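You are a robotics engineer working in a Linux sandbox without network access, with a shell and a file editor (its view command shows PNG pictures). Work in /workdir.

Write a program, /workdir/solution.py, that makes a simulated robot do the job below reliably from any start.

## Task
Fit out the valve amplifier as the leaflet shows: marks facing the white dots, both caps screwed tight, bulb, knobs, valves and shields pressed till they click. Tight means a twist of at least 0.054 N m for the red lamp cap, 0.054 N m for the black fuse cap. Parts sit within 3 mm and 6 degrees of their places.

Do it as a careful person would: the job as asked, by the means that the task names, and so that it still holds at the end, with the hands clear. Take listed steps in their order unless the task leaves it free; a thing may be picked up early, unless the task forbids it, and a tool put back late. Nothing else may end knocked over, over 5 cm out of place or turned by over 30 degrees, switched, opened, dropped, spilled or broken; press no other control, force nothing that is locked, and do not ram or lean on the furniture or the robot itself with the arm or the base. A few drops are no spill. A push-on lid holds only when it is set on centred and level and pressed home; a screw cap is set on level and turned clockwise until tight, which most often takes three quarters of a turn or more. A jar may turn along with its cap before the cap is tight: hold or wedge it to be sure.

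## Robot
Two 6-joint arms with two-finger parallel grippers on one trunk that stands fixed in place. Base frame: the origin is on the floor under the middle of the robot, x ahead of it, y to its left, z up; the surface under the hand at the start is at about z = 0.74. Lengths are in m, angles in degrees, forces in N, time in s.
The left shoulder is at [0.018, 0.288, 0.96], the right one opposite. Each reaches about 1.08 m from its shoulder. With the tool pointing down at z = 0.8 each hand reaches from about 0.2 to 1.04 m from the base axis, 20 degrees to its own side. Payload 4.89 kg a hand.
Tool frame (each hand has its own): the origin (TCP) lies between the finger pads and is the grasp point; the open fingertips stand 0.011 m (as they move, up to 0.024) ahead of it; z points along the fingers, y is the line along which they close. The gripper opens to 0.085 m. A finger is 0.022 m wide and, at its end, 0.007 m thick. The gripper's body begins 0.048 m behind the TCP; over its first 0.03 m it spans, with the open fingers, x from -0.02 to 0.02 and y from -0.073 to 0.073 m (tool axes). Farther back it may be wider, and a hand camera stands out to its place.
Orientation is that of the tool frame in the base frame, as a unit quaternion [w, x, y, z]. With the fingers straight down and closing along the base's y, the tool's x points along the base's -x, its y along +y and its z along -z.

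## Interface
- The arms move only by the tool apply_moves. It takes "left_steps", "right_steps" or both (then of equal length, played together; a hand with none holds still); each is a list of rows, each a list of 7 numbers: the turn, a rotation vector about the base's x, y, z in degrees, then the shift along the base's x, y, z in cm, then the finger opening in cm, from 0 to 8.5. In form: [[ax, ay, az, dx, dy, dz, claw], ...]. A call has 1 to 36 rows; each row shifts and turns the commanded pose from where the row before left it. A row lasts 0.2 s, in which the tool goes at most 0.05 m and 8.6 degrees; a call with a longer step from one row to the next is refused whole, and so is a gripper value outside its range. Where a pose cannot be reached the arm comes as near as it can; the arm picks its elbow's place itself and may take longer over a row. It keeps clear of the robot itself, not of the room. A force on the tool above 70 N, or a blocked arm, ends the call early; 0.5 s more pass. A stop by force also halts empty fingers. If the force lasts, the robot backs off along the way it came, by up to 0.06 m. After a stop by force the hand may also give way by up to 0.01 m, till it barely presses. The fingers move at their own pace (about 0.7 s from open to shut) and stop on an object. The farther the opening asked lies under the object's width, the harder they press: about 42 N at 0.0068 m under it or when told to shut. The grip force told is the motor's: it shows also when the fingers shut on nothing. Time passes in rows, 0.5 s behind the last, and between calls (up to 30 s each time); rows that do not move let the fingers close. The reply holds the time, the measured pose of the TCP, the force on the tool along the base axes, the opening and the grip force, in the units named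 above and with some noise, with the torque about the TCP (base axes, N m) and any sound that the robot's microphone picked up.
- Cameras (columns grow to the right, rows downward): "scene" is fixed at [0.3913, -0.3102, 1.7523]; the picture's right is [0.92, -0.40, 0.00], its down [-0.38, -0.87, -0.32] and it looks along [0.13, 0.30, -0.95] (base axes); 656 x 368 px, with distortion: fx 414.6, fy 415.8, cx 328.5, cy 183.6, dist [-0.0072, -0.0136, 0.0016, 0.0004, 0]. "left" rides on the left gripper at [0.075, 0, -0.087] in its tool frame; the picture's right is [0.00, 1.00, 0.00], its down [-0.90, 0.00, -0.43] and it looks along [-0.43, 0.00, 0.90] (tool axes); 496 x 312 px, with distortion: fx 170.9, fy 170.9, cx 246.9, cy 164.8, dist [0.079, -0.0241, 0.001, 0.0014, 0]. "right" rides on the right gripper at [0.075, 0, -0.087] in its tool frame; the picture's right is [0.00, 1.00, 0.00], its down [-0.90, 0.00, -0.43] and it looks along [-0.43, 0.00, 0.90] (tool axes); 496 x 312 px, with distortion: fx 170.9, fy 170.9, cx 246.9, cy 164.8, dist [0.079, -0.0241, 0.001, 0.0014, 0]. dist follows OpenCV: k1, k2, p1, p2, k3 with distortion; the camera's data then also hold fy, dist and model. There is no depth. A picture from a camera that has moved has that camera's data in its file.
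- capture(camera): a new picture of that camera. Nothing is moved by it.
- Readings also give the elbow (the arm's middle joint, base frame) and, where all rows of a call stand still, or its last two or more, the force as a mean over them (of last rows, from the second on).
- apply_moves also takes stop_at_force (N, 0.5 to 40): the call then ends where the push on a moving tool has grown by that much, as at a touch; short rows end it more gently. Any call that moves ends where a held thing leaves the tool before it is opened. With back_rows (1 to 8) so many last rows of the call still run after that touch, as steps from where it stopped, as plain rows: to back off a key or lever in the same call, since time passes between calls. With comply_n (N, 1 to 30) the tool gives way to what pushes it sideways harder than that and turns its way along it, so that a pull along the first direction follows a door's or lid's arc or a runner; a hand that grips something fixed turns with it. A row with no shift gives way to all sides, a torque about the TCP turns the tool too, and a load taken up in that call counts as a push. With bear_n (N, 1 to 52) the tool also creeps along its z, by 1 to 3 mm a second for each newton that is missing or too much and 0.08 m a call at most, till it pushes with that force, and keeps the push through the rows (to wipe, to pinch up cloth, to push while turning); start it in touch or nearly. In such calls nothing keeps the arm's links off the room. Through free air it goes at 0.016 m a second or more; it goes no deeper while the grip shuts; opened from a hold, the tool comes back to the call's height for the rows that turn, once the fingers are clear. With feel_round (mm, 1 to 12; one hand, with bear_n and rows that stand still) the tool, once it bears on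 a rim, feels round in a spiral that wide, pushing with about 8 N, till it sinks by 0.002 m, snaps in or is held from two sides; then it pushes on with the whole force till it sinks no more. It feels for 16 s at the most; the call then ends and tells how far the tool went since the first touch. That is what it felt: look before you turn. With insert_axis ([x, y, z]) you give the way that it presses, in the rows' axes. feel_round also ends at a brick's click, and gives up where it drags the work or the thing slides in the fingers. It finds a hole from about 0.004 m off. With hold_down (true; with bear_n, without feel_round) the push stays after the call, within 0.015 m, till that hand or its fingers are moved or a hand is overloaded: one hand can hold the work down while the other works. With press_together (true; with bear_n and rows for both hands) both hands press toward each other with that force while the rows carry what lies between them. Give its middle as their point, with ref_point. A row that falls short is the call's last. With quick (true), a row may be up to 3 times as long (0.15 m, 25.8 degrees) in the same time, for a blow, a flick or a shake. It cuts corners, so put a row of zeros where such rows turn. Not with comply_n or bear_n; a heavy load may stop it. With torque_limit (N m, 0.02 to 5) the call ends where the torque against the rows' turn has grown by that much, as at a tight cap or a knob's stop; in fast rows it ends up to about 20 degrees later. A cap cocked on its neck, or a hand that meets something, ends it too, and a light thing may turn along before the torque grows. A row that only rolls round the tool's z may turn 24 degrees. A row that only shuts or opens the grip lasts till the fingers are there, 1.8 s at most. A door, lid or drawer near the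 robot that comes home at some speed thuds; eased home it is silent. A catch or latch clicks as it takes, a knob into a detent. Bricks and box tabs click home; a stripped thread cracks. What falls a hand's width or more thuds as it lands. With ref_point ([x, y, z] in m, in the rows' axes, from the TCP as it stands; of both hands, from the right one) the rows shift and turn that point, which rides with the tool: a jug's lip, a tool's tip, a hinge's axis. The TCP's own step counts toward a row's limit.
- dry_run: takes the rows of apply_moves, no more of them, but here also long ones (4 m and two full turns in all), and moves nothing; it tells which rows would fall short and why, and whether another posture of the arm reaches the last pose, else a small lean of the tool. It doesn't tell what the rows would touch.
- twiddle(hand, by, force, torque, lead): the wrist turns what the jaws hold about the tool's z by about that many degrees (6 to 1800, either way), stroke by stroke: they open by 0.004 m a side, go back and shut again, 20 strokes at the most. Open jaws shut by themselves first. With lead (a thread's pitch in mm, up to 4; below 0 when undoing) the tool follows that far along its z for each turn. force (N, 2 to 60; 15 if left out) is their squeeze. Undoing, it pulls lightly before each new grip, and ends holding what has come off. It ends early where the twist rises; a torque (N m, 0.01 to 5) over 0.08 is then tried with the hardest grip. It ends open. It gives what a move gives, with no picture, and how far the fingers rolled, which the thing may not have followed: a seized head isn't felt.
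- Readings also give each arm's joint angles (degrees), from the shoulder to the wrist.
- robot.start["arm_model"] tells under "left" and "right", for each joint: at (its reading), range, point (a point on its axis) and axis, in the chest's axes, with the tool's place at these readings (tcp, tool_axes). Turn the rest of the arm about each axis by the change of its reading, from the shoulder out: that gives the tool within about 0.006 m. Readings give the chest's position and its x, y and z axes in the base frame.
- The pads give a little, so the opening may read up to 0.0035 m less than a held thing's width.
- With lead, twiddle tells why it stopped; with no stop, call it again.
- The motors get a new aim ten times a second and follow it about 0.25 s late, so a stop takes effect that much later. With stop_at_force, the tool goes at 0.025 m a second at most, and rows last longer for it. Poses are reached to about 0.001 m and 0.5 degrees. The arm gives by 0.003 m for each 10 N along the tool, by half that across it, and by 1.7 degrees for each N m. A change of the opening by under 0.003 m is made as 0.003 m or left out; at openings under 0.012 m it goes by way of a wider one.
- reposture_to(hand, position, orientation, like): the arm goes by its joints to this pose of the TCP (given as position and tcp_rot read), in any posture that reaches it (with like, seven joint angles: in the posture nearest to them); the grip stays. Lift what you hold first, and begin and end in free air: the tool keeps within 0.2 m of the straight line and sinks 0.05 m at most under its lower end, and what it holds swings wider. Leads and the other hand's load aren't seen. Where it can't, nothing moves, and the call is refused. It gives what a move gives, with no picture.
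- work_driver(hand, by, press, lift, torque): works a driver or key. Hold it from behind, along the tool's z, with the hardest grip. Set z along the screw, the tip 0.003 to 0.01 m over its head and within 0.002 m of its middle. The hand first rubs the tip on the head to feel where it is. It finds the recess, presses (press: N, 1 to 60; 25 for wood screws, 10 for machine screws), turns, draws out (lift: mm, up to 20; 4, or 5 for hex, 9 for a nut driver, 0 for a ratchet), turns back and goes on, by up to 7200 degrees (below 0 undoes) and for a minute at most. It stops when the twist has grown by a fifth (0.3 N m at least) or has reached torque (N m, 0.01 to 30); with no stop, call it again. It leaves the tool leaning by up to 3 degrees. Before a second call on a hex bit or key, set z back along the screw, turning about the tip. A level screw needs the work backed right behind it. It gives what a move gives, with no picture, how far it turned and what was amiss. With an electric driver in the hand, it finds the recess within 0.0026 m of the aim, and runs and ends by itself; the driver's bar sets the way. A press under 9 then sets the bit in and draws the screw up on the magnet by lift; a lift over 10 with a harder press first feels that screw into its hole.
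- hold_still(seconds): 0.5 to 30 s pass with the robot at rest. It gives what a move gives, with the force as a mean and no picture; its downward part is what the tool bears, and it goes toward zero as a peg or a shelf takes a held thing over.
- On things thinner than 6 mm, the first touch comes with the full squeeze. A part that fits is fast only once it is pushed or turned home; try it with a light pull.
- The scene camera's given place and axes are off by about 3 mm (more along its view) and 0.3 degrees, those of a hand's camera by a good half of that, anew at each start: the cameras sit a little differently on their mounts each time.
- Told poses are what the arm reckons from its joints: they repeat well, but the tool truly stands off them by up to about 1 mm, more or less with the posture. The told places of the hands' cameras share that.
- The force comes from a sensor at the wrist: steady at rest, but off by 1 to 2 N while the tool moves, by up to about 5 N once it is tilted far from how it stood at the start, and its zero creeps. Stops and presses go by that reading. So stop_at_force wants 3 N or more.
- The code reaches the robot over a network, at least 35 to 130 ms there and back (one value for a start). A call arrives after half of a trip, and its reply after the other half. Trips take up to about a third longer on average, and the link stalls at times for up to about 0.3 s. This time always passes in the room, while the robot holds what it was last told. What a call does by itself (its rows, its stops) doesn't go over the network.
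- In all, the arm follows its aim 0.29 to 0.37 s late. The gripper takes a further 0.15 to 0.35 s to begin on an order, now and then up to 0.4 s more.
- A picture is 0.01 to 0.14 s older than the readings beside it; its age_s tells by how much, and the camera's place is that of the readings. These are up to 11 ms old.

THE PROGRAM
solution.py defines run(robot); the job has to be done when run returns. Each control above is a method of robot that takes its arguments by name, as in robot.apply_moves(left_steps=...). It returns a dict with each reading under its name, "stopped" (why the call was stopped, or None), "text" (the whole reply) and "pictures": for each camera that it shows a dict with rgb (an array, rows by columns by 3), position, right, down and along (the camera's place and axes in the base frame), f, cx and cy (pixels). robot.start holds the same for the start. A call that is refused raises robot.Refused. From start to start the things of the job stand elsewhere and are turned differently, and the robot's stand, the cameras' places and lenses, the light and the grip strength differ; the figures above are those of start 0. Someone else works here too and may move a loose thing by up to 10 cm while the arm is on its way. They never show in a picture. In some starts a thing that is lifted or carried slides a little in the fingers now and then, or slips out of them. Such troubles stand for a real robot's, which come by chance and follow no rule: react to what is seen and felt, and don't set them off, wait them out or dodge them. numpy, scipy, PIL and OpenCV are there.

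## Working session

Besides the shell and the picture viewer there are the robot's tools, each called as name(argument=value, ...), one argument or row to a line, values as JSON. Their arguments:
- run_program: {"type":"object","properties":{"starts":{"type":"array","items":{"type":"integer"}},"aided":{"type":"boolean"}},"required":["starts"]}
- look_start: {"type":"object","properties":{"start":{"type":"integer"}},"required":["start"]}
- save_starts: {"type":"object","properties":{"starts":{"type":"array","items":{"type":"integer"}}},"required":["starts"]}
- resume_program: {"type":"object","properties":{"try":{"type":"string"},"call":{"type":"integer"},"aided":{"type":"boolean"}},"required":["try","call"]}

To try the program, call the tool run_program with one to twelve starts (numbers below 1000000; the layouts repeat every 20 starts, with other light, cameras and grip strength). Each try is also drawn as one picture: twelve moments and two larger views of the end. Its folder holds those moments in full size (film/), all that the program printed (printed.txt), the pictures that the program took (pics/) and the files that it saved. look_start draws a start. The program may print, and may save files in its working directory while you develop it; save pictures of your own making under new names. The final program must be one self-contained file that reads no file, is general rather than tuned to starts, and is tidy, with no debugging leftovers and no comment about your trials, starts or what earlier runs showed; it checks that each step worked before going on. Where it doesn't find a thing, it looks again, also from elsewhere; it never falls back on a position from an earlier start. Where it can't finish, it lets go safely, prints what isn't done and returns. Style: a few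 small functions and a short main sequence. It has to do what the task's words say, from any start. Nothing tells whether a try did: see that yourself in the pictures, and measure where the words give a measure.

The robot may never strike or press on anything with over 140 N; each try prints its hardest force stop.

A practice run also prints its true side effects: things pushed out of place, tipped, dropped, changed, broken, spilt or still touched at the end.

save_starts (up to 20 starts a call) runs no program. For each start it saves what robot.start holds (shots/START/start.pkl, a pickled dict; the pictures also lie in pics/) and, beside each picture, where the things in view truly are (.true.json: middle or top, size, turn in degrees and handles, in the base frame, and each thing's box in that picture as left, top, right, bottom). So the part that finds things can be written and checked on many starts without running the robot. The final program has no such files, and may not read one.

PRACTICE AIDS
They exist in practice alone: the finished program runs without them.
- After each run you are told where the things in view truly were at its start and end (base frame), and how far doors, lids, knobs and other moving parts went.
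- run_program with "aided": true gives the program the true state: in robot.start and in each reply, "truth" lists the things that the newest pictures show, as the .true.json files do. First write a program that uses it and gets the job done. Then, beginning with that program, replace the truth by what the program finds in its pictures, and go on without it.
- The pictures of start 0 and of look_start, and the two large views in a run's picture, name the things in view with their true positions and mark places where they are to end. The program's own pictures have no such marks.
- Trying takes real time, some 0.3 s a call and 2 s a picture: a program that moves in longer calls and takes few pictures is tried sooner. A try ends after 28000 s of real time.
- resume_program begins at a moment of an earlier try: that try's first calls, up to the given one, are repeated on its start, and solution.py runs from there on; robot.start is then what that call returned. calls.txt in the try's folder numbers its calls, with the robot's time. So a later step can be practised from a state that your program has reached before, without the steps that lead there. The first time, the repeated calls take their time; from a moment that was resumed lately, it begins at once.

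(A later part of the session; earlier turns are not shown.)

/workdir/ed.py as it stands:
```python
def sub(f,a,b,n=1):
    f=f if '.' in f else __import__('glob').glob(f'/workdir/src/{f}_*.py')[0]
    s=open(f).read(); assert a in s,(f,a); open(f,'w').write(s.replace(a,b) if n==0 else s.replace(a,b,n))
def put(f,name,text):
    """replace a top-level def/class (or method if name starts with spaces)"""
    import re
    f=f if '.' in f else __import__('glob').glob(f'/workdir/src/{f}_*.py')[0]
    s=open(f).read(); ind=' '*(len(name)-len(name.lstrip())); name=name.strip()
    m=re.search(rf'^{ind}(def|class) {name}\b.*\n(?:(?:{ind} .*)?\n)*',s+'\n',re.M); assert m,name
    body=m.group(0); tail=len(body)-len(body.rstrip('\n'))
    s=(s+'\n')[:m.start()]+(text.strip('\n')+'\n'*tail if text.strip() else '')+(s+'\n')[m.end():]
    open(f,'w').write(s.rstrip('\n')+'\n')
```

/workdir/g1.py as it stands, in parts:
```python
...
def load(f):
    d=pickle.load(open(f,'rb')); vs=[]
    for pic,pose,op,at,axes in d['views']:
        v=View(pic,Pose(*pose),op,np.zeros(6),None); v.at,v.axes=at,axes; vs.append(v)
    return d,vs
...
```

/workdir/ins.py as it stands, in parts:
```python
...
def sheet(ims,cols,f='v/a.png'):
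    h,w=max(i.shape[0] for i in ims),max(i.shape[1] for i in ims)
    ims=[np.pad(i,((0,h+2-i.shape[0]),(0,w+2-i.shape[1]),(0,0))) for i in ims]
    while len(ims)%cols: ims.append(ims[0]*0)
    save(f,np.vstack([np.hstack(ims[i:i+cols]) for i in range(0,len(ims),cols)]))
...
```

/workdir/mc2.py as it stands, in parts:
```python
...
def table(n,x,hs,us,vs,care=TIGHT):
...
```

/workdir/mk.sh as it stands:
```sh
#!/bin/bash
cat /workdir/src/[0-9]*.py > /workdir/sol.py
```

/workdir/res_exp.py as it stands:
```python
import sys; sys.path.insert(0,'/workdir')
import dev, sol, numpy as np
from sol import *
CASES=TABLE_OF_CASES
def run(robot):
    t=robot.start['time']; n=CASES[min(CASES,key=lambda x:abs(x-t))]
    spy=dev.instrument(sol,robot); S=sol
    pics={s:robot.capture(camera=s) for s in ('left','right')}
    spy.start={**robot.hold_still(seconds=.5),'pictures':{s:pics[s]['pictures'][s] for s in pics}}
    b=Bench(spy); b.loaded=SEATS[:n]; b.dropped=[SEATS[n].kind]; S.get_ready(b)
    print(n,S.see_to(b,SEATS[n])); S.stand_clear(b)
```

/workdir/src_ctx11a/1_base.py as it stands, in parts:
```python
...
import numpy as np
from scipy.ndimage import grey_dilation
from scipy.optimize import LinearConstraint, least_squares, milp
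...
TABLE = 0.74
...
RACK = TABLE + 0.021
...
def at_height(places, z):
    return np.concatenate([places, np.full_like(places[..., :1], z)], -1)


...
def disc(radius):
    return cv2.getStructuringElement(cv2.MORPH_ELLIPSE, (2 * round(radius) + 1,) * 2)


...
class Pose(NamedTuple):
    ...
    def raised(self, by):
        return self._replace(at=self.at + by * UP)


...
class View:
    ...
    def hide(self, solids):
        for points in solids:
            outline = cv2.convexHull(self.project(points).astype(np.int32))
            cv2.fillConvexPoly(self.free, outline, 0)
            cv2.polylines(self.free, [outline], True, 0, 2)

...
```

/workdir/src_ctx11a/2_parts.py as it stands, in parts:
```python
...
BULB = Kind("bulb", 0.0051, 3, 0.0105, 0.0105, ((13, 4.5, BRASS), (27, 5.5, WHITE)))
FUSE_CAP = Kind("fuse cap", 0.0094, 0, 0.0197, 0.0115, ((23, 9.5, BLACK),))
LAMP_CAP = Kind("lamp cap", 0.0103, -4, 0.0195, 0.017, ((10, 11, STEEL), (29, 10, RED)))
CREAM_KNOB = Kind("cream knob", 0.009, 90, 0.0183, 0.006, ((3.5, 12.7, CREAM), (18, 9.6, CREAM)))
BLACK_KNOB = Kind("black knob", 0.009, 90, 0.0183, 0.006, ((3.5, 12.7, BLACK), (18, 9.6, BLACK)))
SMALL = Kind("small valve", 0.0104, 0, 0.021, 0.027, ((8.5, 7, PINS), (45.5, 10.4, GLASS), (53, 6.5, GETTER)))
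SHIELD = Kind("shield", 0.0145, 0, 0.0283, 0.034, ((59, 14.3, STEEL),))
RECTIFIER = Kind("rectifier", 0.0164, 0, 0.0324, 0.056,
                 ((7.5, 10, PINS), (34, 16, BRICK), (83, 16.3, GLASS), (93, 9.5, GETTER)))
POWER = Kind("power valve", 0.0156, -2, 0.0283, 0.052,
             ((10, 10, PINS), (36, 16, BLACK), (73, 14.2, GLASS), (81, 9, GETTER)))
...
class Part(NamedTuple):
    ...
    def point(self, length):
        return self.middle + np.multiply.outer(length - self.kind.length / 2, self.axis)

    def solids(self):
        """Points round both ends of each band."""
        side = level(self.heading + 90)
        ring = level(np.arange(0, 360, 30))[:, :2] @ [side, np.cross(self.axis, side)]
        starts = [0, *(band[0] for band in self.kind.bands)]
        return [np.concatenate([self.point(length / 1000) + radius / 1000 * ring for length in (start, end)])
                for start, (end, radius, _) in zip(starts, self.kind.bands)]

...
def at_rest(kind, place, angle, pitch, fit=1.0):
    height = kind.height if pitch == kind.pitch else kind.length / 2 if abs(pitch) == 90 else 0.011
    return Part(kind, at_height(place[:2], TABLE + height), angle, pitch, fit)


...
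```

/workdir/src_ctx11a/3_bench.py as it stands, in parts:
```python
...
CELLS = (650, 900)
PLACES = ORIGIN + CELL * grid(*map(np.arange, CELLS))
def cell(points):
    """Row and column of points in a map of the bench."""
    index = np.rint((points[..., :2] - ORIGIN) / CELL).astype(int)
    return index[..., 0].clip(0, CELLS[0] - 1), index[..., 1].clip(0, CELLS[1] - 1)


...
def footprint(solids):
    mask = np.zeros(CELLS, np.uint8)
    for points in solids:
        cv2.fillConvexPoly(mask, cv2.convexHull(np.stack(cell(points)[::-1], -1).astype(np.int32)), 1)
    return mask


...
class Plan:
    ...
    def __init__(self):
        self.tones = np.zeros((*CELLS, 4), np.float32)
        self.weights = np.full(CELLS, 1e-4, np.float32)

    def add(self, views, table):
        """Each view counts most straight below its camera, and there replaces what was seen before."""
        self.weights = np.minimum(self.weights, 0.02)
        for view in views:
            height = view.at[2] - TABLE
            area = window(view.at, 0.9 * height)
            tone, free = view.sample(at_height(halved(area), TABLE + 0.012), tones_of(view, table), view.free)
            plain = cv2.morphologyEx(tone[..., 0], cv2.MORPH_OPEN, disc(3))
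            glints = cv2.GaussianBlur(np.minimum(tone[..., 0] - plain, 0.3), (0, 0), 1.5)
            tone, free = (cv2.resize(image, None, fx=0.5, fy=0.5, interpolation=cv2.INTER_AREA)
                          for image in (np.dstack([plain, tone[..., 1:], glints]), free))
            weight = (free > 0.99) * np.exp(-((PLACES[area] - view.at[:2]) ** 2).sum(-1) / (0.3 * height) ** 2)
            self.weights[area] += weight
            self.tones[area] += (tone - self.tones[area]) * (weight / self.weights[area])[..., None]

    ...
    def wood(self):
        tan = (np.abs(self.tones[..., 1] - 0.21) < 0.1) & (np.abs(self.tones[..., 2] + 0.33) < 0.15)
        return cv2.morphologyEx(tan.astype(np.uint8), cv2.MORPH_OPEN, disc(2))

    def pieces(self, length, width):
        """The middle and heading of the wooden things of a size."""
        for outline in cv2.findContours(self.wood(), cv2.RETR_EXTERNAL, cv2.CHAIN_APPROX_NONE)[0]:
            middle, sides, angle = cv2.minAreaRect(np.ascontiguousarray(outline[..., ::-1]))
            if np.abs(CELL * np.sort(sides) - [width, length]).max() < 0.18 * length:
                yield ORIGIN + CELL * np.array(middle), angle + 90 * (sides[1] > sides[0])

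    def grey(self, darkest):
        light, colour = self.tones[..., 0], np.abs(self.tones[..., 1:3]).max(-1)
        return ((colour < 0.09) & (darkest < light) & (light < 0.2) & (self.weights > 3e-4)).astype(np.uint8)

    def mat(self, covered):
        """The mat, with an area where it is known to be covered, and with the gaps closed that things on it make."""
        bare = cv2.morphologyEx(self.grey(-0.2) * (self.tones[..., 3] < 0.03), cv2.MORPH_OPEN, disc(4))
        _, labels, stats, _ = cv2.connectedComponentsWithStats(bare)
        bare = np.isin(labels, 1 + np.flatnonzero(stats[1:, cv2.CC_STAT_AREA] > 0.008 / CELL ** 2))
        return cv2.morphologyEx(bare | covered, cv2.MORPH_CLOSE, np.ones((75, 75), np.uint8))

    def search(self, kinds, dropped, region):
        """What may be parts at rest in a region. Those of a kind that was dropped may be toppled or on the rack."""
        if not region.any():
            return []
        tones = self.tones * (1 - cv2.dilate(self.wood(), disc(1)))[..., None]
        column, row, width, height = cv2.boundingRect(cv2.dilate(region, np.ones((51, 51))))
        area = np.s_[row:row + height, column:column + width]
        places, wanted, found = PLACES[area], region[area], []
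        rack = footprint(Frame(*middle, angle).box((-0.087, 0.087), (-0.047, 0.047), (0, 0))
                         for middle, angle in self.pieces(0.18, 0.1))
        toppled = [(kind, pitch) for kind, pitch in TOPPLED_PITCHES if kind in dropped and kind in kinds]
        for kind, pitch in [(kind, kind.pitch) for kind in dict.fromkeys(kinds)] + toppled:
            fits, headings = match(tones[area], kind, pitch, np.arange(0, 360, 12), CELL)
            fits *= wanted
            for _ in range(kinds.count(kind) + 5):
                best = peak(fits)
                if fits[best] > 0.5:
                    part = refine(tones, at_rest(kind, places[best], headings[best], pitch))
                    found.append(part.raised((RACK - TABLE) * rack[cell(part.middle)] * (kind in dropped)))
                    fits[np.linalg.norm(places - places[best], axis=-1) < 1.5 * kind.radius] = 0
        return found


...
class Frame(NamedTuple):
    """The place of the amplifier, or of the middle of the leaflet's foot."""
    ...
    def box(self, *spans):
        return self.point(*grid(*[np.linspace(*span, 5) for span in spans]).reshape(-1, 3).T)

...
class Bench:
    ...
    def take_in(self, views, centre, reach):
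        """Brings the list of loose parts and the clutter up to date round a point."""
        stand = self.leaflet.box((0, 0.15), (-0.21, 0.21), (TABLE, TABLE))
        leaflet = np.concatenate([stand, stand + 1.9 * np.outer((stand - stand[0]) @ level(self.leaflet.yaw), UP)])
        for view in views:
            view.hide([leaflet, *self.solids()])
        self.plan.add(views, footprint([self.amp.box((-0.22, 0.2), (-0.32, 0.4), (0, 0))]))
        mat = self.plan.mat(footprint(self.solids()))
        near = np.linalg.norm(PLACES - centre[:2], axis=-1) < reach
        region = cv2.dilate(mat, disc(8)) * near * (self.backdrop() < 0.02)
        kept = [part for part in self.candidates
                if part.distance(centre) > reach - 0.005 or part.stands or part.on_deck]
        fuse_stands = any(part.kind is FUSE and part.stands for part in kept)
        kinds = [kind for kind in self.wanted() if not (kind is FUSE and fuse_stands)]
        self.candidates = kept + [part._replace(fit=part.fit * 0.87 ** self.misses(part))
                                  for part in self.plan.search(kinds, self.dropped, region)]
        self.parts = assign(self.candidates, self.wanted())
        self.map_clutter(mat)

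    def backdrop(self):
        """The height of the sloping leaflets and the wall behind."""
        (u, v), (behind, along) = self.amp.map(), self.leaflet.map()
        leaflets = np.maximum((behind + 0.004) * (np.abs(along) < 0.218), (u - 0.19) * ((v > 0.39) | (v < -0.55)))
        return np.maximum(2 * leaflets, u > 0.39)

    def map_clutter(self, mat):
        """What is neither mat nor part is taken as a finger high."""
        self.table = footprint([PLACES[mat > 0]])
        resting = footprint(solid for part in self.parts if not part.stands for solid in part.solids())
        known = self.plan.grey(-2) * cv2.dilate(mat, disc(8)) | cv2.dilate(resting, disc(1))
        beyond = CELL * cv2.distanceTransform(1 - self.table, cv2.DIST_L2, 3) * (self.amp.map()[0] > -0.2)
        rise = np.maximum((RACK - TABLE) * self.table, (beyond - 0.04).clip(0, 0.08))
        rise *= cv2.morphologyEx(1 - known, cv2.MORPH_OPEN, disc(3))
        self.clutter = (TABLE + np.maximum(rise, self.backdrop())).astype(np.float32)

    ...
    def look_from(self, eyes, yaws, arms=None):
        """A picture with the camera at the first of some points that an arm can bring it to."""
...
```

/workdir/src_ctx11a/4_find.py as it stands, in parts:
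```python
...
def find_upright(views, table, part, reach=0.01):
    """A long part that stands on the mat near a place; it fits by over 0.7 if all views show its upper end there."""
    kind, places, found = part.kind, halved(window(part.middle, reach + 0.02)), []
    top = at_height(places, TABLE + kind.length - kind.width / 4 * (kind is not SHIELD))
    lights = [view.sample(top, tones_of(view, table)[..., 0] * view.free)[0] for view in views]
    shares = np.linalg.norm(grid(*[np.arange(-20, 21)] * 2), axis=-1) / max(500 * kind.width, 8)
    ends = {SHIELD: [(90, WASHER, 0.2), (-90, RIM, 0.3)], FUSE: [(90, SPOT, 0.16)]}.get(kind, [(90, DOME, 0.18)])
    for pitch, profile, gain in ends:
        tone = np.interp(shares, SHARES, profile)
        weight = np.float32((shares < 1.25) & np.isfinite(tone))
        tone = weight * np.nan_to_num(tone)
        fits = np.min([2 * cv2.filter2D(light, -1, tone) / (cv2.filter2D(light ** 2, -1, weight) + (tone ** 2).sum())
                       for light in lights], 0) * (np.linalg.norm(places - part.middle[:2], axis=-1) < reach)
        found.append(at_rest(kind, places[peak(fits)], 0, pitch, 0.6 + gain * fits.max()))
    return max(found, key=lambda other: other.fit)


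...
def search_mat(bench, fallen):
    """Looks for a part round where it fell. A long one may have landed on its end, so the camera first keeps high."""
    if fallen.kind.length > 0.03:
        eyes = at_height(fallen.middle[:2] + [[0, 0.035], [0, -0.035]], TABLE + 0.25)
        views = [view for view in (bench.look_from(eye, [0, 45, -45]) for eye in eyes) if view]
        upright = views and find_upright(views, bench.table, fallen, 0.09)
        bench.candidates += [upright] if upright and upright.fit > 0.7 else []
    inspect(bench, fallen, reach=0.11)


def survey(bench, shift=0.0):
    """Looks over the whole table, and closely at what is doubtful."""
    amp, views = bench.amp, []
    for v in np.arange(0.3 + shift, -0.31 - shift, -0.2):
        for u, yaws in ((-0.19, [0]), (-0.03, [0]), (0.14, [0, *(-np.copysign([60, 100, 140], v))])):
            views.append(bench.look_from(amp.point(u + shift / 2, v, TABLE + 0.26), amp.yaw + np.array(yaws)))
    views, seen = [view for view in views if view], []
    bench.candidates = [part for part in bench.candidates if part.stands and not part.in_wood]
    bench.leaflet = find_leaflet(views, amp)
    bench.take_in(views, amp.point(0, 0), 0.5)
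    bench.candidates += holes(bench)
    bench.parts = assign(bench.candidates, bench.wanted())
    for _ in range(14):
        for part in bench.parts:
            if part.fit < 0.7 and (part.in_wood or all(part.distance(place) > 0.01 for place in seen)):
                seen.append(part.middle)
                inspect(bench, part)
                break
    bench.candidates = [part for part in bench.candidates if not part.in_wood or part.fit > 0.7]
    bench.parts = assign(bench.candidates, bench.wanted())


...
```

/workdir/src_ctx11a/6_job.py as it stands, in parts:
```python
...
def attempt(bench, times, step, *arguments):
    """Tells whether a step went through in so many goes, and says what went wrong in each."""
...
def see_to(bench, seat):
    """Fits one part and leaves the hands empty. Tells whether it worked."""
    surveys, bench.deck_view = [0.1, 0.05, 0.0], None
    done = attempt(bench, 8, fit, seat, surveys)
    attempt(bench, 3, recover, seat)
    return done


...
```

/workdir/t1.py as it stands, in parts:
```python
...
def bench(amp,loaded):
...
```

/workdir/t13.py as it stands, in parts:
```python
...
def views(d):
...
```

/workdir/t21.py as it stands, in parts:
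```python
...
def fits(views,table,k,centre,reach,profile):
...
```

```bash
cd /workdir && sed -n 1,30p src/1_base.py && cat > e11.py <<'EOF'
from ed import *
sub('3','''        self.weights = np.full(CELLS, 1e-4, np.float32)

    def add''','''        self.weights = np.full(CELLS, 1e-4, np.float32)
        self.rack = footprint([])

    def add''')
sub('3','''    def pieces(self''','''    def green(self):
        return cv2.morphologyEx(np.uint8(self.tones[..., 1] < -0.14), cv2.MORPH_OPEN, disc(2))

    def pieces(self''')
sub('3','''    def search(self, kinds, dropped, region):
        """What may be parts at rest in a region. Those of a kind that was dropped may be toppled or on the rack."""
        if not region.any():
            return []
        tones = self.tones * (1 - cv2.dilate(self.wood(), disc(1)))[..., None]
        column, row, width, height = cv2.boundingRect(cv2.dilate(region, np.ones((51, 51))))
        area = np.s_[row:row + height, column:column + width]
        places, wanted, found = PLACES[area], region[area], []
        rack = footprint(Frame(*middle, angle).box((-0.087, 0.087), (-0.047, 0.047), (0, 0))
                         for middle, angle in self.pieces(0.18, 0.1))
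''','''    def verge(self, mat):
        """The table's rim and the green mat beyond it."""
        return cv2.morphologyEx(mat | self.green(), cv2.MORPH_CLOSE, np.ones((41, 41), np.uint8)) - mat

    def without_ground(self, verge):
        """The tones with those of the wood and of the verge taken out."""
        tones, columns = self.tones.copy(), verge.any(0)
        tones[:, columns] -= verge[:, columns, None] * median_filter(tones[:, columns], (61, 1, 1))
        return tones * (1 - cv2.dilate(self.wood(), disc(1)) * (1 - verge))[..., None]

    def search(self, kinds, dropped, mat, near):
        """What may be parts at rest near a place. A dropped kind may be toppled, on the rack or off the mat."""
        region, verge = cv2.dilate(mat, disc(8)) * near, self.verge(mat) * bool(dropped)
        wider, tones, found = region | verge * near, self.without_ground(verge), []
        if not wider.any():
            return []
        column, row, width, height = cv2.boundingRect(cv2.dilate(wider, np.ones((51, 51))))
        area = np.s_[row:row + height, column:column + width]
        for middle, angle in self.pieces(0.18, 0.1):
            self.rack = footprint([Frame(*middle, angle).box((-0.087, 0.087), (-0.047, 0.047), (0, 0))])
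''')
sub('3','''            fits *= wanted
''','''            fits *= (wider if kind in dropped else region)[area]
''')
sub('3','''at_rest(kind, places[best], headings[best], pitch))
                    found.append(part.raised((RACK - TABLE) * rack[cell(part.middle)] * (kind in dropped)))
                    fits[np.linalg.norm(places - places[best], axis=-1) < 1.5 * kind.radius] = 0''','''at_rest(kind, PLACES[area][best], headings[best], pitch))
                    found.append(part.raised((RACK - TABLE) * self.rack[cell(part.middle)] * (kind in dropped)))
                    fits[np.linalg.norm(PLACES[area] - PLACES[area][best], axis=-1) < 1.5 * kind.radius] = 0''')
sub('3','''        near = np.linalg.norm(PLACES - centre[:2], axis=-1) < reach
        region = cv2.dilate(mat, disc(8)) * near * (self.backdrop() < 0.02)
''','''        near = (np.linalg.norm(PLACES - centre[:2], axis=-1) < reach) & (self.backdrop() < 0.02)
''')
sub('3','self.plan.search(kinds, self.dropped, region)]','self.plan.search(kinds, self.dropped, mat, near)]')
sub('3','''        known = self.plan.grey(-2) * cv2.dilate(mat, disc(8)) | cv2.dilate(resting, disc(1))
''','''        known = self.plan.grey(-2) * cv2.dilate(mat, disc(8)) | cv2.dilate(resting, disc(1))
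        known |= self.plan.green() * (1 - self.table)
''')
sub('4','''        upright = views and''','''        for view in views:
            view.hide(bench.solids())
        upright = views and''')
sub('4','''        for u, yaws in ((-0.19, [0]), (-0.03, [0]), (0.14, [0, *(-np.copysign([60, 100, 140], v))])):
            views.append(bench.look_from(amp.point(u + shift / 2, v, TABLE + 0.26), amp.yaw + np.array(yaws)))''','''        behind = [0, *(-np.copysign([60, 100, 140], v))]
        for u, yaws in ((shift - 0.19, [0]), (shift / 2 - 0.03, [0]), (0.14 - 0.4 * shift, behind)):
            views.append(bench.look_from(amp.point(u, v, TABLE + 0.26), amp.yaw + np.array(yaws)))''')
sub('6','attempt(bench, 8, fit','attempt(bench, 12, fit')
sub('1','import grey_dilation','import grey_dilation, median_filter')
EOF
python3 e11.py && ./mk.sh && sed -n '/^class View/,/^class /p' src/1_base.py
```

```text
"""Fits out the valve amplifier as its leaflet shows.

Lengths are in metres and angles in degrees. Places on the amplifier are given as (u, v): u runs
from its row of sockets to the back, v to the left. A part's own lengths run from its foot, the
end that goes into or onto the amplifier, to its head.
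"""
from functools import lru_cache
from itertools import product
from typing import Callable, NamedTuple

import cv2
import numpy as np
from scipy.ndimage import grey_dilation
from scipy.optimize import LinearConstraint, least_squares, milp
from scipy.spatial.transform import Rotation

TABLE = 0.74
DECK = TABLE + 0.0503
RACK = TABLE + 0.021
UP = np.array([0.0, 0.0, 1.0])
WIDE = 0.085
DOTS = [(-0.0373, 0.126 - 0.042 * i) for i in range(5)] + [(-0.0234, v) for v in (-0.02, -0.071, -0.124)]


class Trouble(Exception):
    """A step did not work."""


# ---------------------------------------------------------------- geometry

class View:
    """A hand camera's picture. The mount is the camera's offset from the grasp point and its turn, in its told axes."""

    def __init__(self, picture, pose, opening, mount, arm):
        self.picture, self.pose, self.opening, self.arm = picture, pose, opening, arm
        self.rgb = np.asarray(picture["rgb"], np.float32)[..., :3]
        self.free = np.ones(self.rgb.shape[:2], np.float32)
        self.remount(mount)
        self.hide(pose.at + box @ pose.axes.T for box in gripper_boxes(round(opening, 3))[:9])

    def hide(self, solids):
        for points in solids:
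            outline = cv2.convexHull(self.project(points).astype(np.int32))
            cv2.fillConvexPoly(self.free, outline, 0)
            cv2.polylines(self.free, [outline], True, 0, 2)

    def remount(self, mount):
        told = camera_axes(self.picture)
        self.at = self.pose.at + told.apply(mount[:3])
        self.axes = (told * Rotation.from_rotvec(mount[3:])).as_matrix()

    def project(self, points):
        lens = self.picture
        local = (points - self.at) @ self.axes
        x, y = np.moveaxis(local[..., :2] / np.maximum(local[..., 2:], 1e-3), -1, 0).clip(-3, 3)
        k1, k2, p1, p2 = lens["dist"][:4]
        r2 = np.minimum(x * x + y * y, 3.2)
        radial = 1 + k1 * r2 + k2 * r2 * r2
        return np.stack([lens["f"] * (x * radial + 2 * p1 * x * y + p2 * (r2 + 2 * x * x)) + lens["cx"],
                         lens["fy"] * (y * radial + 2 * p2 * x * y + p1 * (r2 + 2 * y * y)) + lens["cy"]], -1)

    def sample(self, points, *images):
        """What each image holds where a 2-D array of points shows."""
        pixels = self.project(points).astype(np.float32)
        return [cv2.remap(image, pixels, None, cv2.INTER_LINEAR) for image in images]


# ---------------------------------------------------------------- arms

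class Arm:
```

```bash
cd /workdir && cat > e12.py <<'EOF'
from ed import *
sub('4','''        for view in views:
            view.hide(bench.solids())
        upright = views and find_upright(views, bench.table, fallen, 0.09)''','''        upright = views and find_upright(views, bench.table * (1 - footprint(bench.solids())), fallen, 0.09)''')
sub('4','''        fits = np.min([2 * cv2.filter2D(light, -1, tone) / (cv2.filter2D(light ** 2, -1, weight) + (tone ** 2).sum())
                       for light in lights], 0) * (np.linalg.norm(places - part.middle[:2], axis=-1) < reach)''','''        fits = np.min([2 * cv2.filter2D(light, -1, tone) / (cv2.filter2D(light ** 2, -1, weight) + (tone ** 2).sum())
                       for light in lights], 0) * near''')
sub('4','''    top = at_height(places, TABLE + kind.length - kind.width / 4''','''    near = (np.linalg.norm(places - part.middle[:2], axis=-1) < reach) * table[cell(places)]
    top = at_height(places, TABLE + kind.length - kind.width / 4''')
EOF
python3 e12.py && ./mk.sh && cat > g2.py <<'EOF'
from g1 import *
import time
ims=[]
for f in sys.argv[1:]:
    d,vs=load(f)
    b=bench(d['amp'],d['loaded']); b.leaflet=Frame(*d['leaflet'])
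    b.dropped=[FUSE_CAP,LAMP_CAP,BULB,SMALL,SHIELD,BLACK_KNOB,CREAM_KNOB,POWER,RECTIFIER]
    t0=time.time(); b.take_in(vs,b.amp.point(0,0),0.5); t0=time.time()-t0
    mat=b.plan.mat(footprint(b.solids())); vg=b.plan.verge(mat)
    t=b.plan.without_ground(vg)
    im=np.dstack([t[...,0]+t[...,1]*.67,t[...,0]-t[...,1]*.33-t[...,2]*.33,t[...,0]+t[...,2]*.67])
    im=(np.exp(im)*120).clip(0,255)
    im[cv2.morphologyEx(vg,cv2.MORPH_GRADIENT,np.ones((2,2)))>0]=(255,0,255)
    ims.append(im[160:520,140:720][::-1,::-1])
    print(f[5:],round(t0,1),'OFF',[(p.kind.name,p.middle.round(3)[:2].tolist(),round(float(p.fit),2),any(p is q for q in b.parts)) for p in b.candidates if not mat[cell(p.middle)] and p.fit>.6])
sheet(ims,2)
EOF
python3 g2.py runs/056_start603/survey_[2-4].pkl runs/056_start601/survey_[2-4].pkl
```

```text
056_start603/survey_2.pkl 24.3 OFF [('fuse cap', [0.979, 0.139], 0.69, False), ('black knob', [0.98, 0.136], 0.73, True), ('black knob', [1.006, -0.38], 0.68, False), ('black knob', [0.968, 0.139], 0.66, False), ('black knob', [0.939, -0.316], 0.63, False), ('fuse cap', [0.979, 0.136], 0.64, False), ('fuse cap', [0.985, -0.404], 0.61, False), ('fuse cap', [0.974, 0.138], 0.68, False), ('fuse cap', [1.007, -0.379], 0.69, True), ('fuse cap', [0.986, -0.404], 0.67, False)]
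056_start603/survey_3.pkl 24.0 OFF [('black knob', [0.979, -0.343], 0.6, False), ('fuse cap', [0.987, -0.346], 0.61, False), ('fuse cap', [0.983, -0.345], 0.72, True), ('fuse cap', [0.99, -0.348], 0.67, False)]
056_start603/survey_4.pkl 25.2 OFF [('black knob', [0.757, -0.432], 0.6, False), ('black knob', [0.893, -0.32], 0.66, False), ('fuse cap', [1.036, 0.125], 0.63, False)]
056_start601/survey_2.pkl 21.9 OFF [('lamp cap', [0.503, -0.478], 0.89, True), ('lamp cap', [0.505, -0.467], 0.85, False), ('lamp cap', [0.496, -0.469], 0.8, False), ('rectifier', [0.527, -0.48], 0.66, False), ('rectifier', [0.477, -0.474], 0.66, False), ('black knob', [0.959, -0.433], 0.71, True), ('black knob', [0.958, -0.35], 0.7, False), ('black knob', [0.956, -0.429], 0.63, False), ('black knob', [0.884, -0.434], 0.62, False), ('lamp cap', [0.503, -0.472], 0.88, False)]
056_start601/survey_3.pkl 21.3 OFF [('black knob', [0.944, 0.142], 0.73, True), ('black knob', [0.984, -0.376], 0.69, False), ('black knob', [0.919, -0.314], 0.62, False), ('black knob', [0.93, 0.147], 0.62, False)]
056_start601/survey_4.pkl 21.5 OFF [('lamp cap', [0.502, -0.476], 0.92, True), ('lamp cap', [0.505, -0.466], 0.86, False), ('rectifier', [0.48, -0.486], 0.63, False), ('lamp cap', [0.502, -0.471], 0.9, False)]
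```

View /workdir/v/a.png

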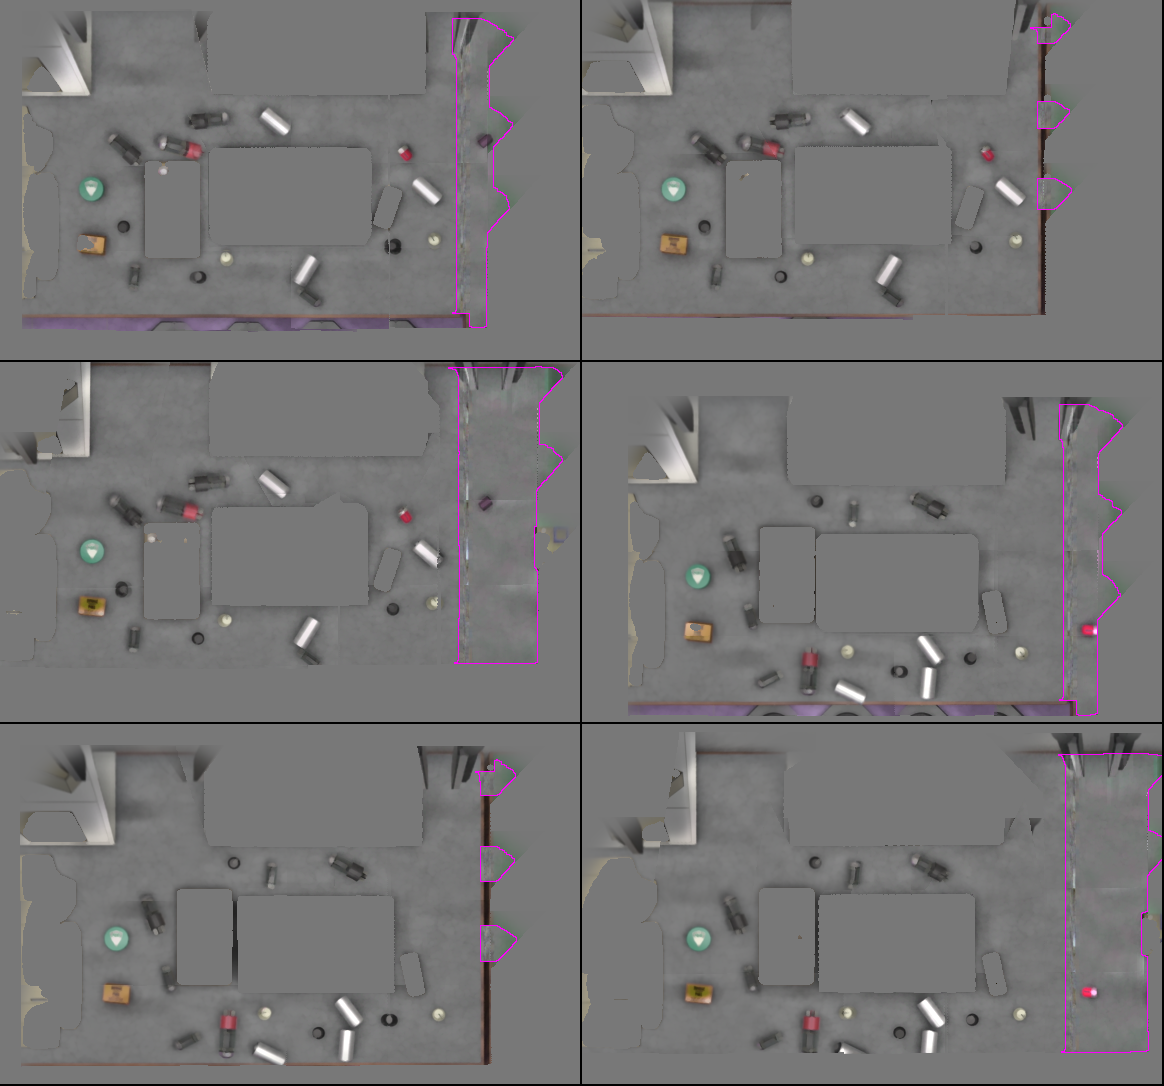

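```bash
cd /workdir && cat > e13.py <<'EOF'
from ed import *
put('3','    without_ground','''    def without_ground(self, verge):
        """The tones with those of the wood and of the verge taken out."""
        ground, columns = np.float32(cv2.dilate(self.wood(), disc(1))), verge.any(0)
        gaps = np.linalg.norm(self.tones[:, columns] - median_filter(self.tones[:, columns], (61, 1, 1)), axis=-1)
        ground[:, columns] = np.where(verge[:, columns], (2 - gaps / 0.17).clip(0, 1), ground[:, columns])
        return self.tones * (1 - ground)[..., None]
''')
EOF
python3 e13.py && ./mk.sh && sed -i 's/b.dropped=.*/b.dropped=[FUSE_CAP,LAMP_CAP]/' g2.py && python3 g2.py runs/056_start603/survey_[24].pkl runs/056_start601/survey_[24].pkl
```

```text
056_start603/survey_2.pkl 18.8 OFF [('fuse cap', [0.757, -0.431], 0.69, True), ('fuse cap', [0.979, 0.139], 0.69, False), ('fuse cap', [0.979, 0.136], 0.64, False), ('fuse cap', [0.76, -0.437], 0.63, False), ('fuse cap', [0.974, 0.138], 0.68, False), ('fuse cap', [1.007, -0.379], 0.68, False), ('fuse cap', [0.986, -0.404], 0.65, False)]
056_start603/survey_4.pkl 19.6 OFF [('fuse cap', [0.756, -0.432], 0.72, True), ('fuse cap', [0.752, -0.429], 0.64, False), ('fuse cap', [1.036, 0.125], 0.63, False)]
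056_start601/survey_2.pkl 16.9 OFF [('lamp cap', [0.503, -0.478], 0.91, False), ('lamp cap', [0.505, -0.467], 0.87, False), ('lamp cap', [0.503, -0.472], 0.92, True)]
056_start601/survey_4.pkl 16.5 OFF [('lamp cap', [0.502, -0.476], 0.93, True), ('lamp cap', [0.505, -0.466], 0.88, False), ('lamp cap', [0.502, -0.471], 0.92, False)]
```

View /workdir/v/a.png

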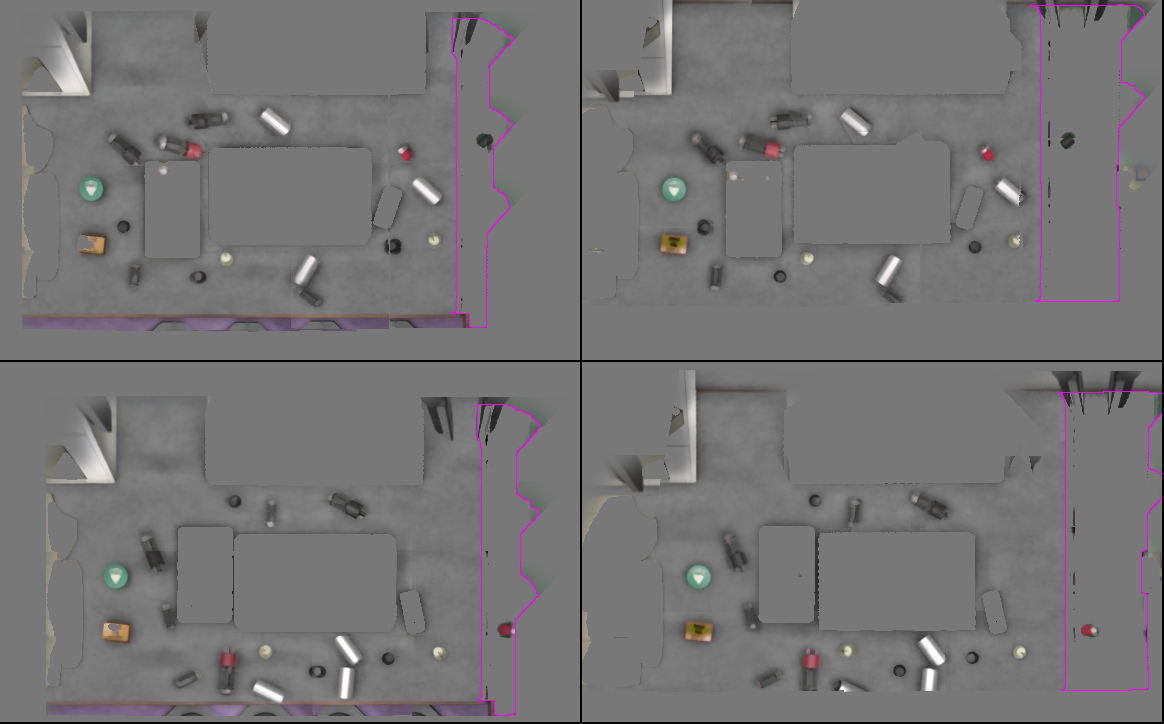

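```bash
cd /workdir; sed -n 152,153p runs/050_start504/calls.txt | cut -c1-150; grep -n "^141\b\|^404\b" runs/056_start603/calls.txt | cut -c1-150; grep -n "^859\b" runs/056_start609/calls.txt | cut -c1-150; sed -n 322,340p runs/056_start601/log.txt | cut -c1-170; head -3 runs/056_start601/calls.txt | cut -c1-200
```

```text
152 361.1 s capture
153 364.5 s apply_moves
141:141 338.9 s apply_moves
404:404 1042.3 s apply_moves
859:859 2135.4 s apply_moves
  #256 R 4  t 637.0 [0.5351, -0.42, 0.7969] F [1.2, -0.5, 0.5] w 0.0195 24.4 
HELD lamp cap 19.5 [15.6  0.  31.7]
DROP lamp cap row 1/28 [0.5349, -0.4199, 0.8692]  
  #258 R 28  t 640.0 [0.5349, -0.4197, 0.8693] F [1.8, 0.4, -0.3] w 0.0128 0.0 
SET lamp cap r in5.2
SAYS Trouble: the arm was stopped on its way: test drop call 258
  #259 R 2  t 641.4 [0.5349, -0.4197, 0.8693] F [1.5, 0.3, -0.2] w 0.0208 0.1 
  #260 R 3  t 642.7 [0.5348, -0.4201, 0.9089] F [0.9, -0.7, 0.6] w 0.0208 0.0 
  #261 R 21  t 647.6 [0.6406, -0.0896, 0.928] F [0.6, -1.5, 0.1] w 0.0208 0.0 
LANDED [([0.503, -0.476, 0.75], 94)]
  #262 pic right
  #263 R 14  t 651.3 [0.6097, -0.4206, 0.8225] F [0.7, 0.2, 0.2] w 0.0208 0.1 
LANDED [([0.503, -0.476, 0.75], 94)]
  #264 pic right
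INSPECT 19 lamp cap [ 0.535 -0.42 ] h0 fit1.00 -> 
  #265 R 14  t 657.1 [0.641, -0.0888, 0.9285] F [0.4, -0.1, 0.5] w 0.0208 0.1 
LANDED [([0.503, -0.476, 0.75], 94)]
  #266 pic right
STAYS 20 True [0.2 0.2 0.2 0.1 0.1 0.3 0.3 0.3]
1 3.9 s apply_moves
2 6.0 s apply_moves
3 6.0 s capture
```

```bash
cd /workdir && grep -n "^26[0-2]\b" runs/056_start601/calls.txt; sed 's/TABLE_OF_CASES/{361.1:2,338.9:2,1042.3:7,2135.4:15,642.7:3}/' res_exp.py > solution.py; grep -n "DROP\|FAILED" runs/056_start603/log.txt runs/056_start609/log.txt | cut -c1-140; python3 -c "
import sol
print([(i,s.kind.name) for i,s in enumerate(sol.SEATS)])"; sed -n 500,516p runs/056_start603/log.txt | cut -c1-150
```

```text
260:260 642.7 s apply_moves
261:261 647.6 s apply_moves
262:262 647.7 s capture
runs/056_start603/log.txt:174:DROP fuse cap row 12/36 [0.7291, -0.2313, 0.8949] heard: thud 
runs/056_start603/log.txt:350:FAILED fuse cap
runs/056_start603/log.txt:511:DROP black knob row 13/22 [0.5777, -0.0338, 0.8695]  
runs/056_start603/log.txt:776:FAILED black knob
runs/056_start609/log.txt:131:DROP bulb row 8/33 [0.4472, 0.0402, 0.8538] heard: thud, thud heard: thud, thud, thud, thud
runs/056_start609/log.txt:276:FAILED bulb
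runs/056_start609/log.txt:437:DROP black knob row 10/20 [0.5077, -0.047, 0.8576]  
runs/056_start609/log.txt:510:DROP black knob row 10/30 [0.6743, -0.0062, 0.8897] heard: thud 
runs/056_start609/log.txt:995:DROP shield row 11/36 [0.4682, -0.0292, 0.9124] heard: thud 
runs/056_start609/log.txt:1103:DROP rectifier row 14/36 [0.593, 0.1725, 0.9426] heard: thud 
runs/056_start609/log.txt:1479:FAILED rectifier
[(0, 'fuse'), (1, 'bulb'), (2, 'fuse cap'), (3, 'lamp cap'), (4, 'cream knob'), (5, 'cream knob'), (6, 'black knob'), (7, 'black knob'), (8, 'black knob'), (9, 'small valve'), (10, 'small valve'), (11, 'small valve'), (12, 'shield'), (13, 'shield'), (14, 'shield'), (15, 'rectifier'), (16, 'power valve'), (17, 'power valve')]
PICK right black knob [ 0.546 -0.247] h65 fit0.90 yaw-2 tilt0 open33.3
  #394 R 6  t 1026.5 [0.546, -0.2477, 0.8153] F [1.0, 0.9, 0.7] w 0.0332 0.1 
  #395 R 9 {'stop_at_force': 6} t 1029.0 [0.5462, -0.2477, 0.7747] F [1.0, 1.5, 0.5] w 0.0332 0.0 
  #396 R 1  t 1030.0 [0.5462, -0.2468, 0.7707] F [0.9, 1.0, 1.4] w 0.0332 0.0 
  #397 R 1  t 1030.9 [0.5453, -0.2476, 0.7707] F [1.0, 0.8, 0.9] w 0.0332 0.1 
  #398 R 1  t 1031.8 [0.5453, -0.2475, 0.7706] F [0.9, 0.7, 0.4] w 0.0332 0.1 
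  #399 R 1  t 1032.8 [0.5464, -0.2471, 0.7698] F [0.5, 1.6, 0.4] w 0.0332 0.1 
  #400 R 1  t 1033.7 [0.5461, -0.2472, 0.7706] F [1.3, 1.3, -0.2] w 0.0332 0.0 
  #401 R 2  t 1035.2 [0.5461, -0.2473, 0.7707] F [1.1, 1.6, 0.4] w 0.0185 29.8 
  #402 R 4  t 1036.8 [0.546, -0.2473, 0.8004] F [1.1, 0.3, 0.5] w 0.0185 30.7 
HELD black knob 18.5 [ 0.4 -0.  30.7]
DROP black knob row 13/22 [0.5777, -0.0338, 0.8695]  
  #404 R 22  t 1042.3 [0.5776, -0.0338, 0.8694] F [1.0, 0.3, 1.2] w 0.0111 0.1 
SET black knob r in6.3
SAYS Trouble: the arm was stopped on its way: test drop call 404
  #405 R 2  t 1043.7 [0.5776, -0.0338, 0.8694] F [0.9, 0.2, 1.3] w 0.0191 0.0 
  #406 R 3  t 1045.0 [0.5778, -0.0338, 0.9092] F [0.6, 0.8, -0.4] w 0.0191 0.1 
```

```bash
cd /workdir && python3 -c "
import pickle
print(pickle.load(open('runs/056_start603/survey_5.pkl','rb'))['loaded'])"
```

```text
[0, 1, 3, 4, 5, 6, 7]
```

resume_program(
  try="050_start504",
  call=152,
  aided=true,
)

```text
start 504: the program ran to its end; ended at 769 s after 126 calls; force stops 0; side effects: none; picture: runs/057_start504/film.png
truly, at the start (base frame, m): mains fuse middle [0.841, -0.315, 0.761], turned -65.0 degrees; small valve middle [0.756, 0.329, 0.75], turned 173.0 degrees; valve shield middle [0.556, -0.059, 0.755], turned -101.0 degrees; small valve middle [0.721, 0.349, 0.75], turned -116.0 degrees; valve shield middle [0.61, -0.239, 0.755], turned 155.0 degrees; small valve middle [0.79, 0.266, 0.75], turned 108.0 degrees; valve shield middle [0.83, -0.054, 0.755], turned -86.0 degrees; power valve middle [0.472, 0.016, 0.755], turned -59.0 degrees; power valve middle [0.525, 0.267, 0.756], turned -107.0 degrees; rectifier valve middle [0.504, 0.17, 0.756], turned -84.0 degrees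; cream amplifier knob middle [0.508, -0.275, 0.749], turned 157.0 degrees; black amplifier knob middle [0.556, 0.028, 0.749], turned -29.0 degrees; black amplifier knob middle [0.849, 0.061, 0.749], turned -177.0 degrees; black amplifier knob middle [0.491, -0.18, 0.749], turned 137.0 degrees; cream amplifier knob middle [0.768, -0.261, 0.749], turned -123.0 degrees; pilot bulb middle [0.605, -0.334, 0.745], turned -38.0 degrees
truly, at the end (base frame, m): mains fuse middle [0.64, -0.168, 0.806], turned -88.0 degrees; small valve middle [0.756, 0.329, 0.75], turned 173.0 degrees; valve shield middle [0.556, -0.059, 0.755], turned -101.0 degrees; small valve middle [0.721, 0.349, 0.75], turned -116.0 degrees; valve shield middle [0.61, -0.239, 0.755], turned 155.0 degrees; small valve middle [0.79, 0.266, 0.75], turned 108.0 degrees; valve shield middle [0.83, -0.054, 0.755], turned -86.0 degrees; power valve middle [0.472, 0.016, 0.755], turned -59.0 degrees; power valve middle [0.525, 0.267, 0.756], turned -107.0 degrees; rectifier valve middle [0.504, 0.17, 0.756], turned -84.0 degrees; cream amplifier knob middle [0.508, -0.275, 0.749], turned 157.0 degrees; black amplifier knob middle [0.556, 0.028, 0.749], turned -29.0 degrees; black amplifier knob middle [0.849, 0.061, 0.749], turned -177.0 degrees; black amplifier knob middle [0.491, -0.18, 0.749], turned 137.0 degrees; cream amplifier knob middle [0.768, -0.261, 0.749], turned -123.0 degrees; pilot bulb middle [0.64, -0.125, 0.804], turned 164.0 degrees
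2 True
```

resume_program(
  try="056_start603",
  call=141,
  aided=true,
)

```text
start 603: the program ran to its end; ended at 719 s after 124 calls; force stops 0; side effects: none; picture: runs/058_start603/film.png
truly, at the start (base frame, m): mains fuse middle [0.605, -0.229, 0.761], turned -109.0 degrees; small valve middle [0.445, -0.08, 0.75], turned -127.0 degrees; valve shield middle [0.498, -0.074, 0.755], turned -114.0 degrees; small valve middle [0.485, 0.27, 0.75], turned -6.0 degrees; valve shield middle [0.794, -0.009, 0.755], turned 154.0 degrees; small valve middle [0.682, 0.221, 0.778], turned -90.0 degrees; valve shield middle [0.656, -0.316, 0.755], turned -28.0 degrees; power valve middle [0.798, 0.121, 0.756], turned -85.0 degrees; power valve middle [0.741, 0.288, 0.756], turned 133.0 degrees; rectifier valve middle [0.745, 0.18, 0.756], turned -105.0 degrees; cream amplifier knob middle [0.559, -0.33, 0.749], turned -57.0 degrees; black amplifier knob middle [0.584, 0.293, 0.749], turned 119.0 degrees; black amplifier knob middle [0.547, -0.247, 0.749], turned -24.0 degrees; black amplifier knob middle [0.485, 0.142, 0.749], turned 69.0 degrees; cream amplifier knob middle [0.523, 0.087, 0.749], turned -84.0 degrees; pilot bulb middle [0.781, -0.179, 0.745], turned -5.0 degrees
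truly, at the end (base frame, m): small valve middle [0.445, -0.08, 0.75], turned -127.0 degrees; valve shield middle [0.498, -0.074, 0.755], turned -114.0 degrees; small valve middle [0.485, 0.27, 0.75], turned -6.0 degrees; valve shield middle [0.794, -0.009, 0.755], turned 154.0 degrees; small valve middle [0.682, 0.221, 0.778], turned -90.0 degrees; valve shield middle [0.656, -0.316, 0.755], turned -28.0 degrees; power valve middle [0.798, 0.121, 0.756], turned -85.0 degrees; power valve middle [0.741, 0.288, 0.756], turned 133.0 degrees; rectifier valve middle [0.745, 0.18, 0.756], turned -105.0 degrees; cream amplifier knob middle [0.559, -0.33, 0.749], turned -57.0 degrees; black amplifier knob middle [0.584, 0.293, 0.749], turned 119.0 degrees; black amplifier knob middle [0.547, -0.247, 0.749], turned -24.0 degrees; black amplifier knob middle [0.485, 0.142, 0.749], turned 69.0 degrees; cream amplifier knob middle [0.523, 0.087, 0.749], turned -84.0 degrees; pilot bulb middle [0.59, -0.125, 0.804], turned -165.0 degrees; red lamp cap middle [0.732, -0.272, 0.75], turned -52.0 degrees
2 True
```

```bash
cd /workdir && for r in 057_start504 058_start603; do grep -v "^  #" runs/$r/log.txt | cut -c1-190; done; sed -i 's/1042.3:7/1042.3:8/' solution.py
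```

```text
CAL left [ 0.6958 -0.04   -0.0355] [  -0.5  -28.1 -108.5] [-0.02  0.03  0.05]
CAL right [ 0.6958 -0.0399  0.038 ] [  -0.7  -31.2 -111.8] [-0.15  0.09 -0.06]
INSPECT 1 cream knob [ 0.765 -0.259] h351 fit0.69 -> cream knob [ 0.767 -0.26 ] h-33 fit0.90 err[-0.9  1. ] yaw-123.0 markerr -0
SURVEY 16 weak: ['small valve [0.724 0.35 ] h69 fit0.71']
FIT 2 fuse cap call 52 t 505.5
STAYS 2 True [0.3 0.3 0.2 0.2 0.1 0.2 0.2 0.2]
INSPECT 3 fuse cap [ 0.805 -0.374] h351 fit0.77 PITCH90 -> fuse cap [ 0.803 -0.377] h71 fit0.75
PICK right fuse cap [ 0.803 -0.377] h71 fit0.75 yaw161 tilt0 open37.0
HELD fuse cap 23.2 [ 0.9 11.5 15.7]
LAY fuse cap
INSPECT 4 fuse cap [ 0.522 -0.118] h180 fit1.00 -> fuse cap [ 0.522 -0.122] h179 fit0.91
PICK right fuse cap [ 0.522 -0.122] h179 fit0.91 yaw179 tilt45 open33.0
HELD fuse cap 19.5 [ 9.1 -0.  31.6]
SET fuse cap r in7.0 touch[0.  0.  3.6] bear5[0.2 0.1 3.6]
TWIST 0.07 fingers rolled: 1040.0 | strokes: 7 
TWIST 0.07 fingers rolled: 18.0 | strokes: 2 | stopped: the twist at the wrist ro 
TWIST 0.07 fingers rolled: 0.0 | strokes: 2 | stopped: the twist at the wrist ros 
TIPS fuse cap touch -0.7 
TWIST 0.1 fingers rolled: 5.0 | strokes: 2 | stopped: the twist at the wrist ros 
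TIPS fuse cap touch -0.7 
DONE fuse cap
CAL left [ 0.6461 -0.0401  0.0226] [   1.5  -31.1 -112.8] [-0.01 -0.14  0.11]
CAL right [ 0.6455 -0.0404  0.027 ] [   1.1  -30.3 -108.9] [-0.42  0.1   0.13]
INSPECT 1 small valve [0.56 0.22] h0 fit0.65 wood -> 
INSPECT 2 small valve [0.62 0.22] h0 fit0.65 wood -> 
INSPECT 3 small valve [0.68 0.22] h0 fit0.65 wood -> small valve [0.683 0.222] h0 fit0.94 wood err[0.8 0.6] yaw-90.0
SURVEY 16 weak: []
FIT 2 fuse cap call 57 t 488.9
STAYS 4 True [0.1 0.3 0.3 0.3 0.1 0.3 0.1 0.2]
INSPECT 5 fuse cap [ 0.757 -0.43 ] h127 fit0.77 -> fuse cap [ 0.757 -0.432] h127 fit0.79
PICK right fuse cap [ 0.757 -0.432] h127 fit0.79 yaw127 tilt45 open33.0
HELD fuse cap 19.5 [ 8.7  0.  31.4]
SET fuse cap r in7.0 touch[0.1 0.4 1.8] bear5[-0.   0.4  1.7]
TWIST 0.07 fingers rolled: 1040.0 | strokes: 7 
TWIST 0.07 fingers rolled: 19.0 | strokes: 2 | stopped: the twist at the wrist ro 
TWIST 0.07 fingers rolled: 1.0 | strokes: 2 | stopped: the twist at the wrist ros 
TIPS fuse cap touch -0.8 
TWIST 0.1 fingers rolled: 0.0 | strokes: 2 | stopped: the twist at the wrist ros 
TIPS fuse cap touch -0.8 
DONE fuse cap
```

resume_program(
  try="056_start603",
  call=404,
  aided=true,
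)

```text
start 603: the program ran to its end; ended at 1272 s after 93 calls; force stops 0; side effects: none; picture: runs/059_start603/film.png
truly, at the start (base frame, m): mains fuse middle [0.605, -0.229, 0.761], turned -109.0 degrees; small valve middle [0.445, -0.08, 0.75], turned -127.0 degrees; valve shield middle [0.498, -0.074, 0.755], turned -114.0 degrees; small valve middle [0.485, 0.27, 0.75], turned -6.0 degrees; valve shield middle [0.794, -0.009, 0.755], turned 154.0 degrees; small valve middle [0.682, 0.221, 0.778], turned -90.0 degrees; valve shield middle [0.656, -0.316, 0.755], turned -28.0 degrees; power valve middle [0.798, 0.121, 0.756], turned -85.0 degrees; power valve middle [0.741, 0.288, 0.756], turned 133.0 degrees; rectifier valve middle [0.745, 0.18, 0.756], turned -105.0 degrees; cream amplifier knob middle [0.559, -0.33, 0.749], turned -57.0 degrees; black amplifier knob middle [0.584, 0.293, 0.749], turned 119.0 degrees; black amplifier knob middle [0.547, -0.247, 0.749], turned -24.0 degrees; black amplifier knob middle [0.485, 0.142, 0.749], turned 69.0 degrees; cream amplifier knob middle [0.523, 0.087, 0.749], turned -84.0 degrees; pilot bulb middle [0.781, -0.179, 0.745], turned -5.0 degrees
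truly, at the end (base frame, m): mains fuse middle [0.59, -0.168, 0.806], turned -131.0 degrees; small valve middle [0.445, -0.08, 0.75], turned -127.0 degrees; valve shield middle [0.498, -0.074, 0.755], turned -114.0 degrees; small valve middle [0.485, 0.27, 0.75], turned -6.0 degrees; valve shield middle [0.794, -0.009, 0.755], turned 154.0 degrees; small valve middle [0.682, 0.221, 0.778], turned -90.0 degrees; valve shield middle [0.656, -0.316, 0.755], turned -28.0 degrees; power valve middle [0.798, 0.121, 0.756], turned -85.0 degrees; power valve middle [0.741, 0.288, 0.756], turned 133.0 degrees; rectifier valve middle [0.745, 0.18, 0.756], turned -105.0 degrees; cream amplifier knob middle [0.59, -0.082, 0.802], turned -90.0 degrees; black amplifier knob middle [0.59, -0.04, 0.802], turned -91.0 degrees; black amplifier knob middle [0.569, -0.098, 0.799], turned -57.0 degrees; black amplifier knob middle [0.485, 0.142, 0.749], turned 69.0 degrees; cream amplifier knob middle [0.59, 0.086, 0.802], turned -91.0 degrees; red lamp cap middle [0.59, -0.125, 0.81], turned 94.0 degrees
8 True
```

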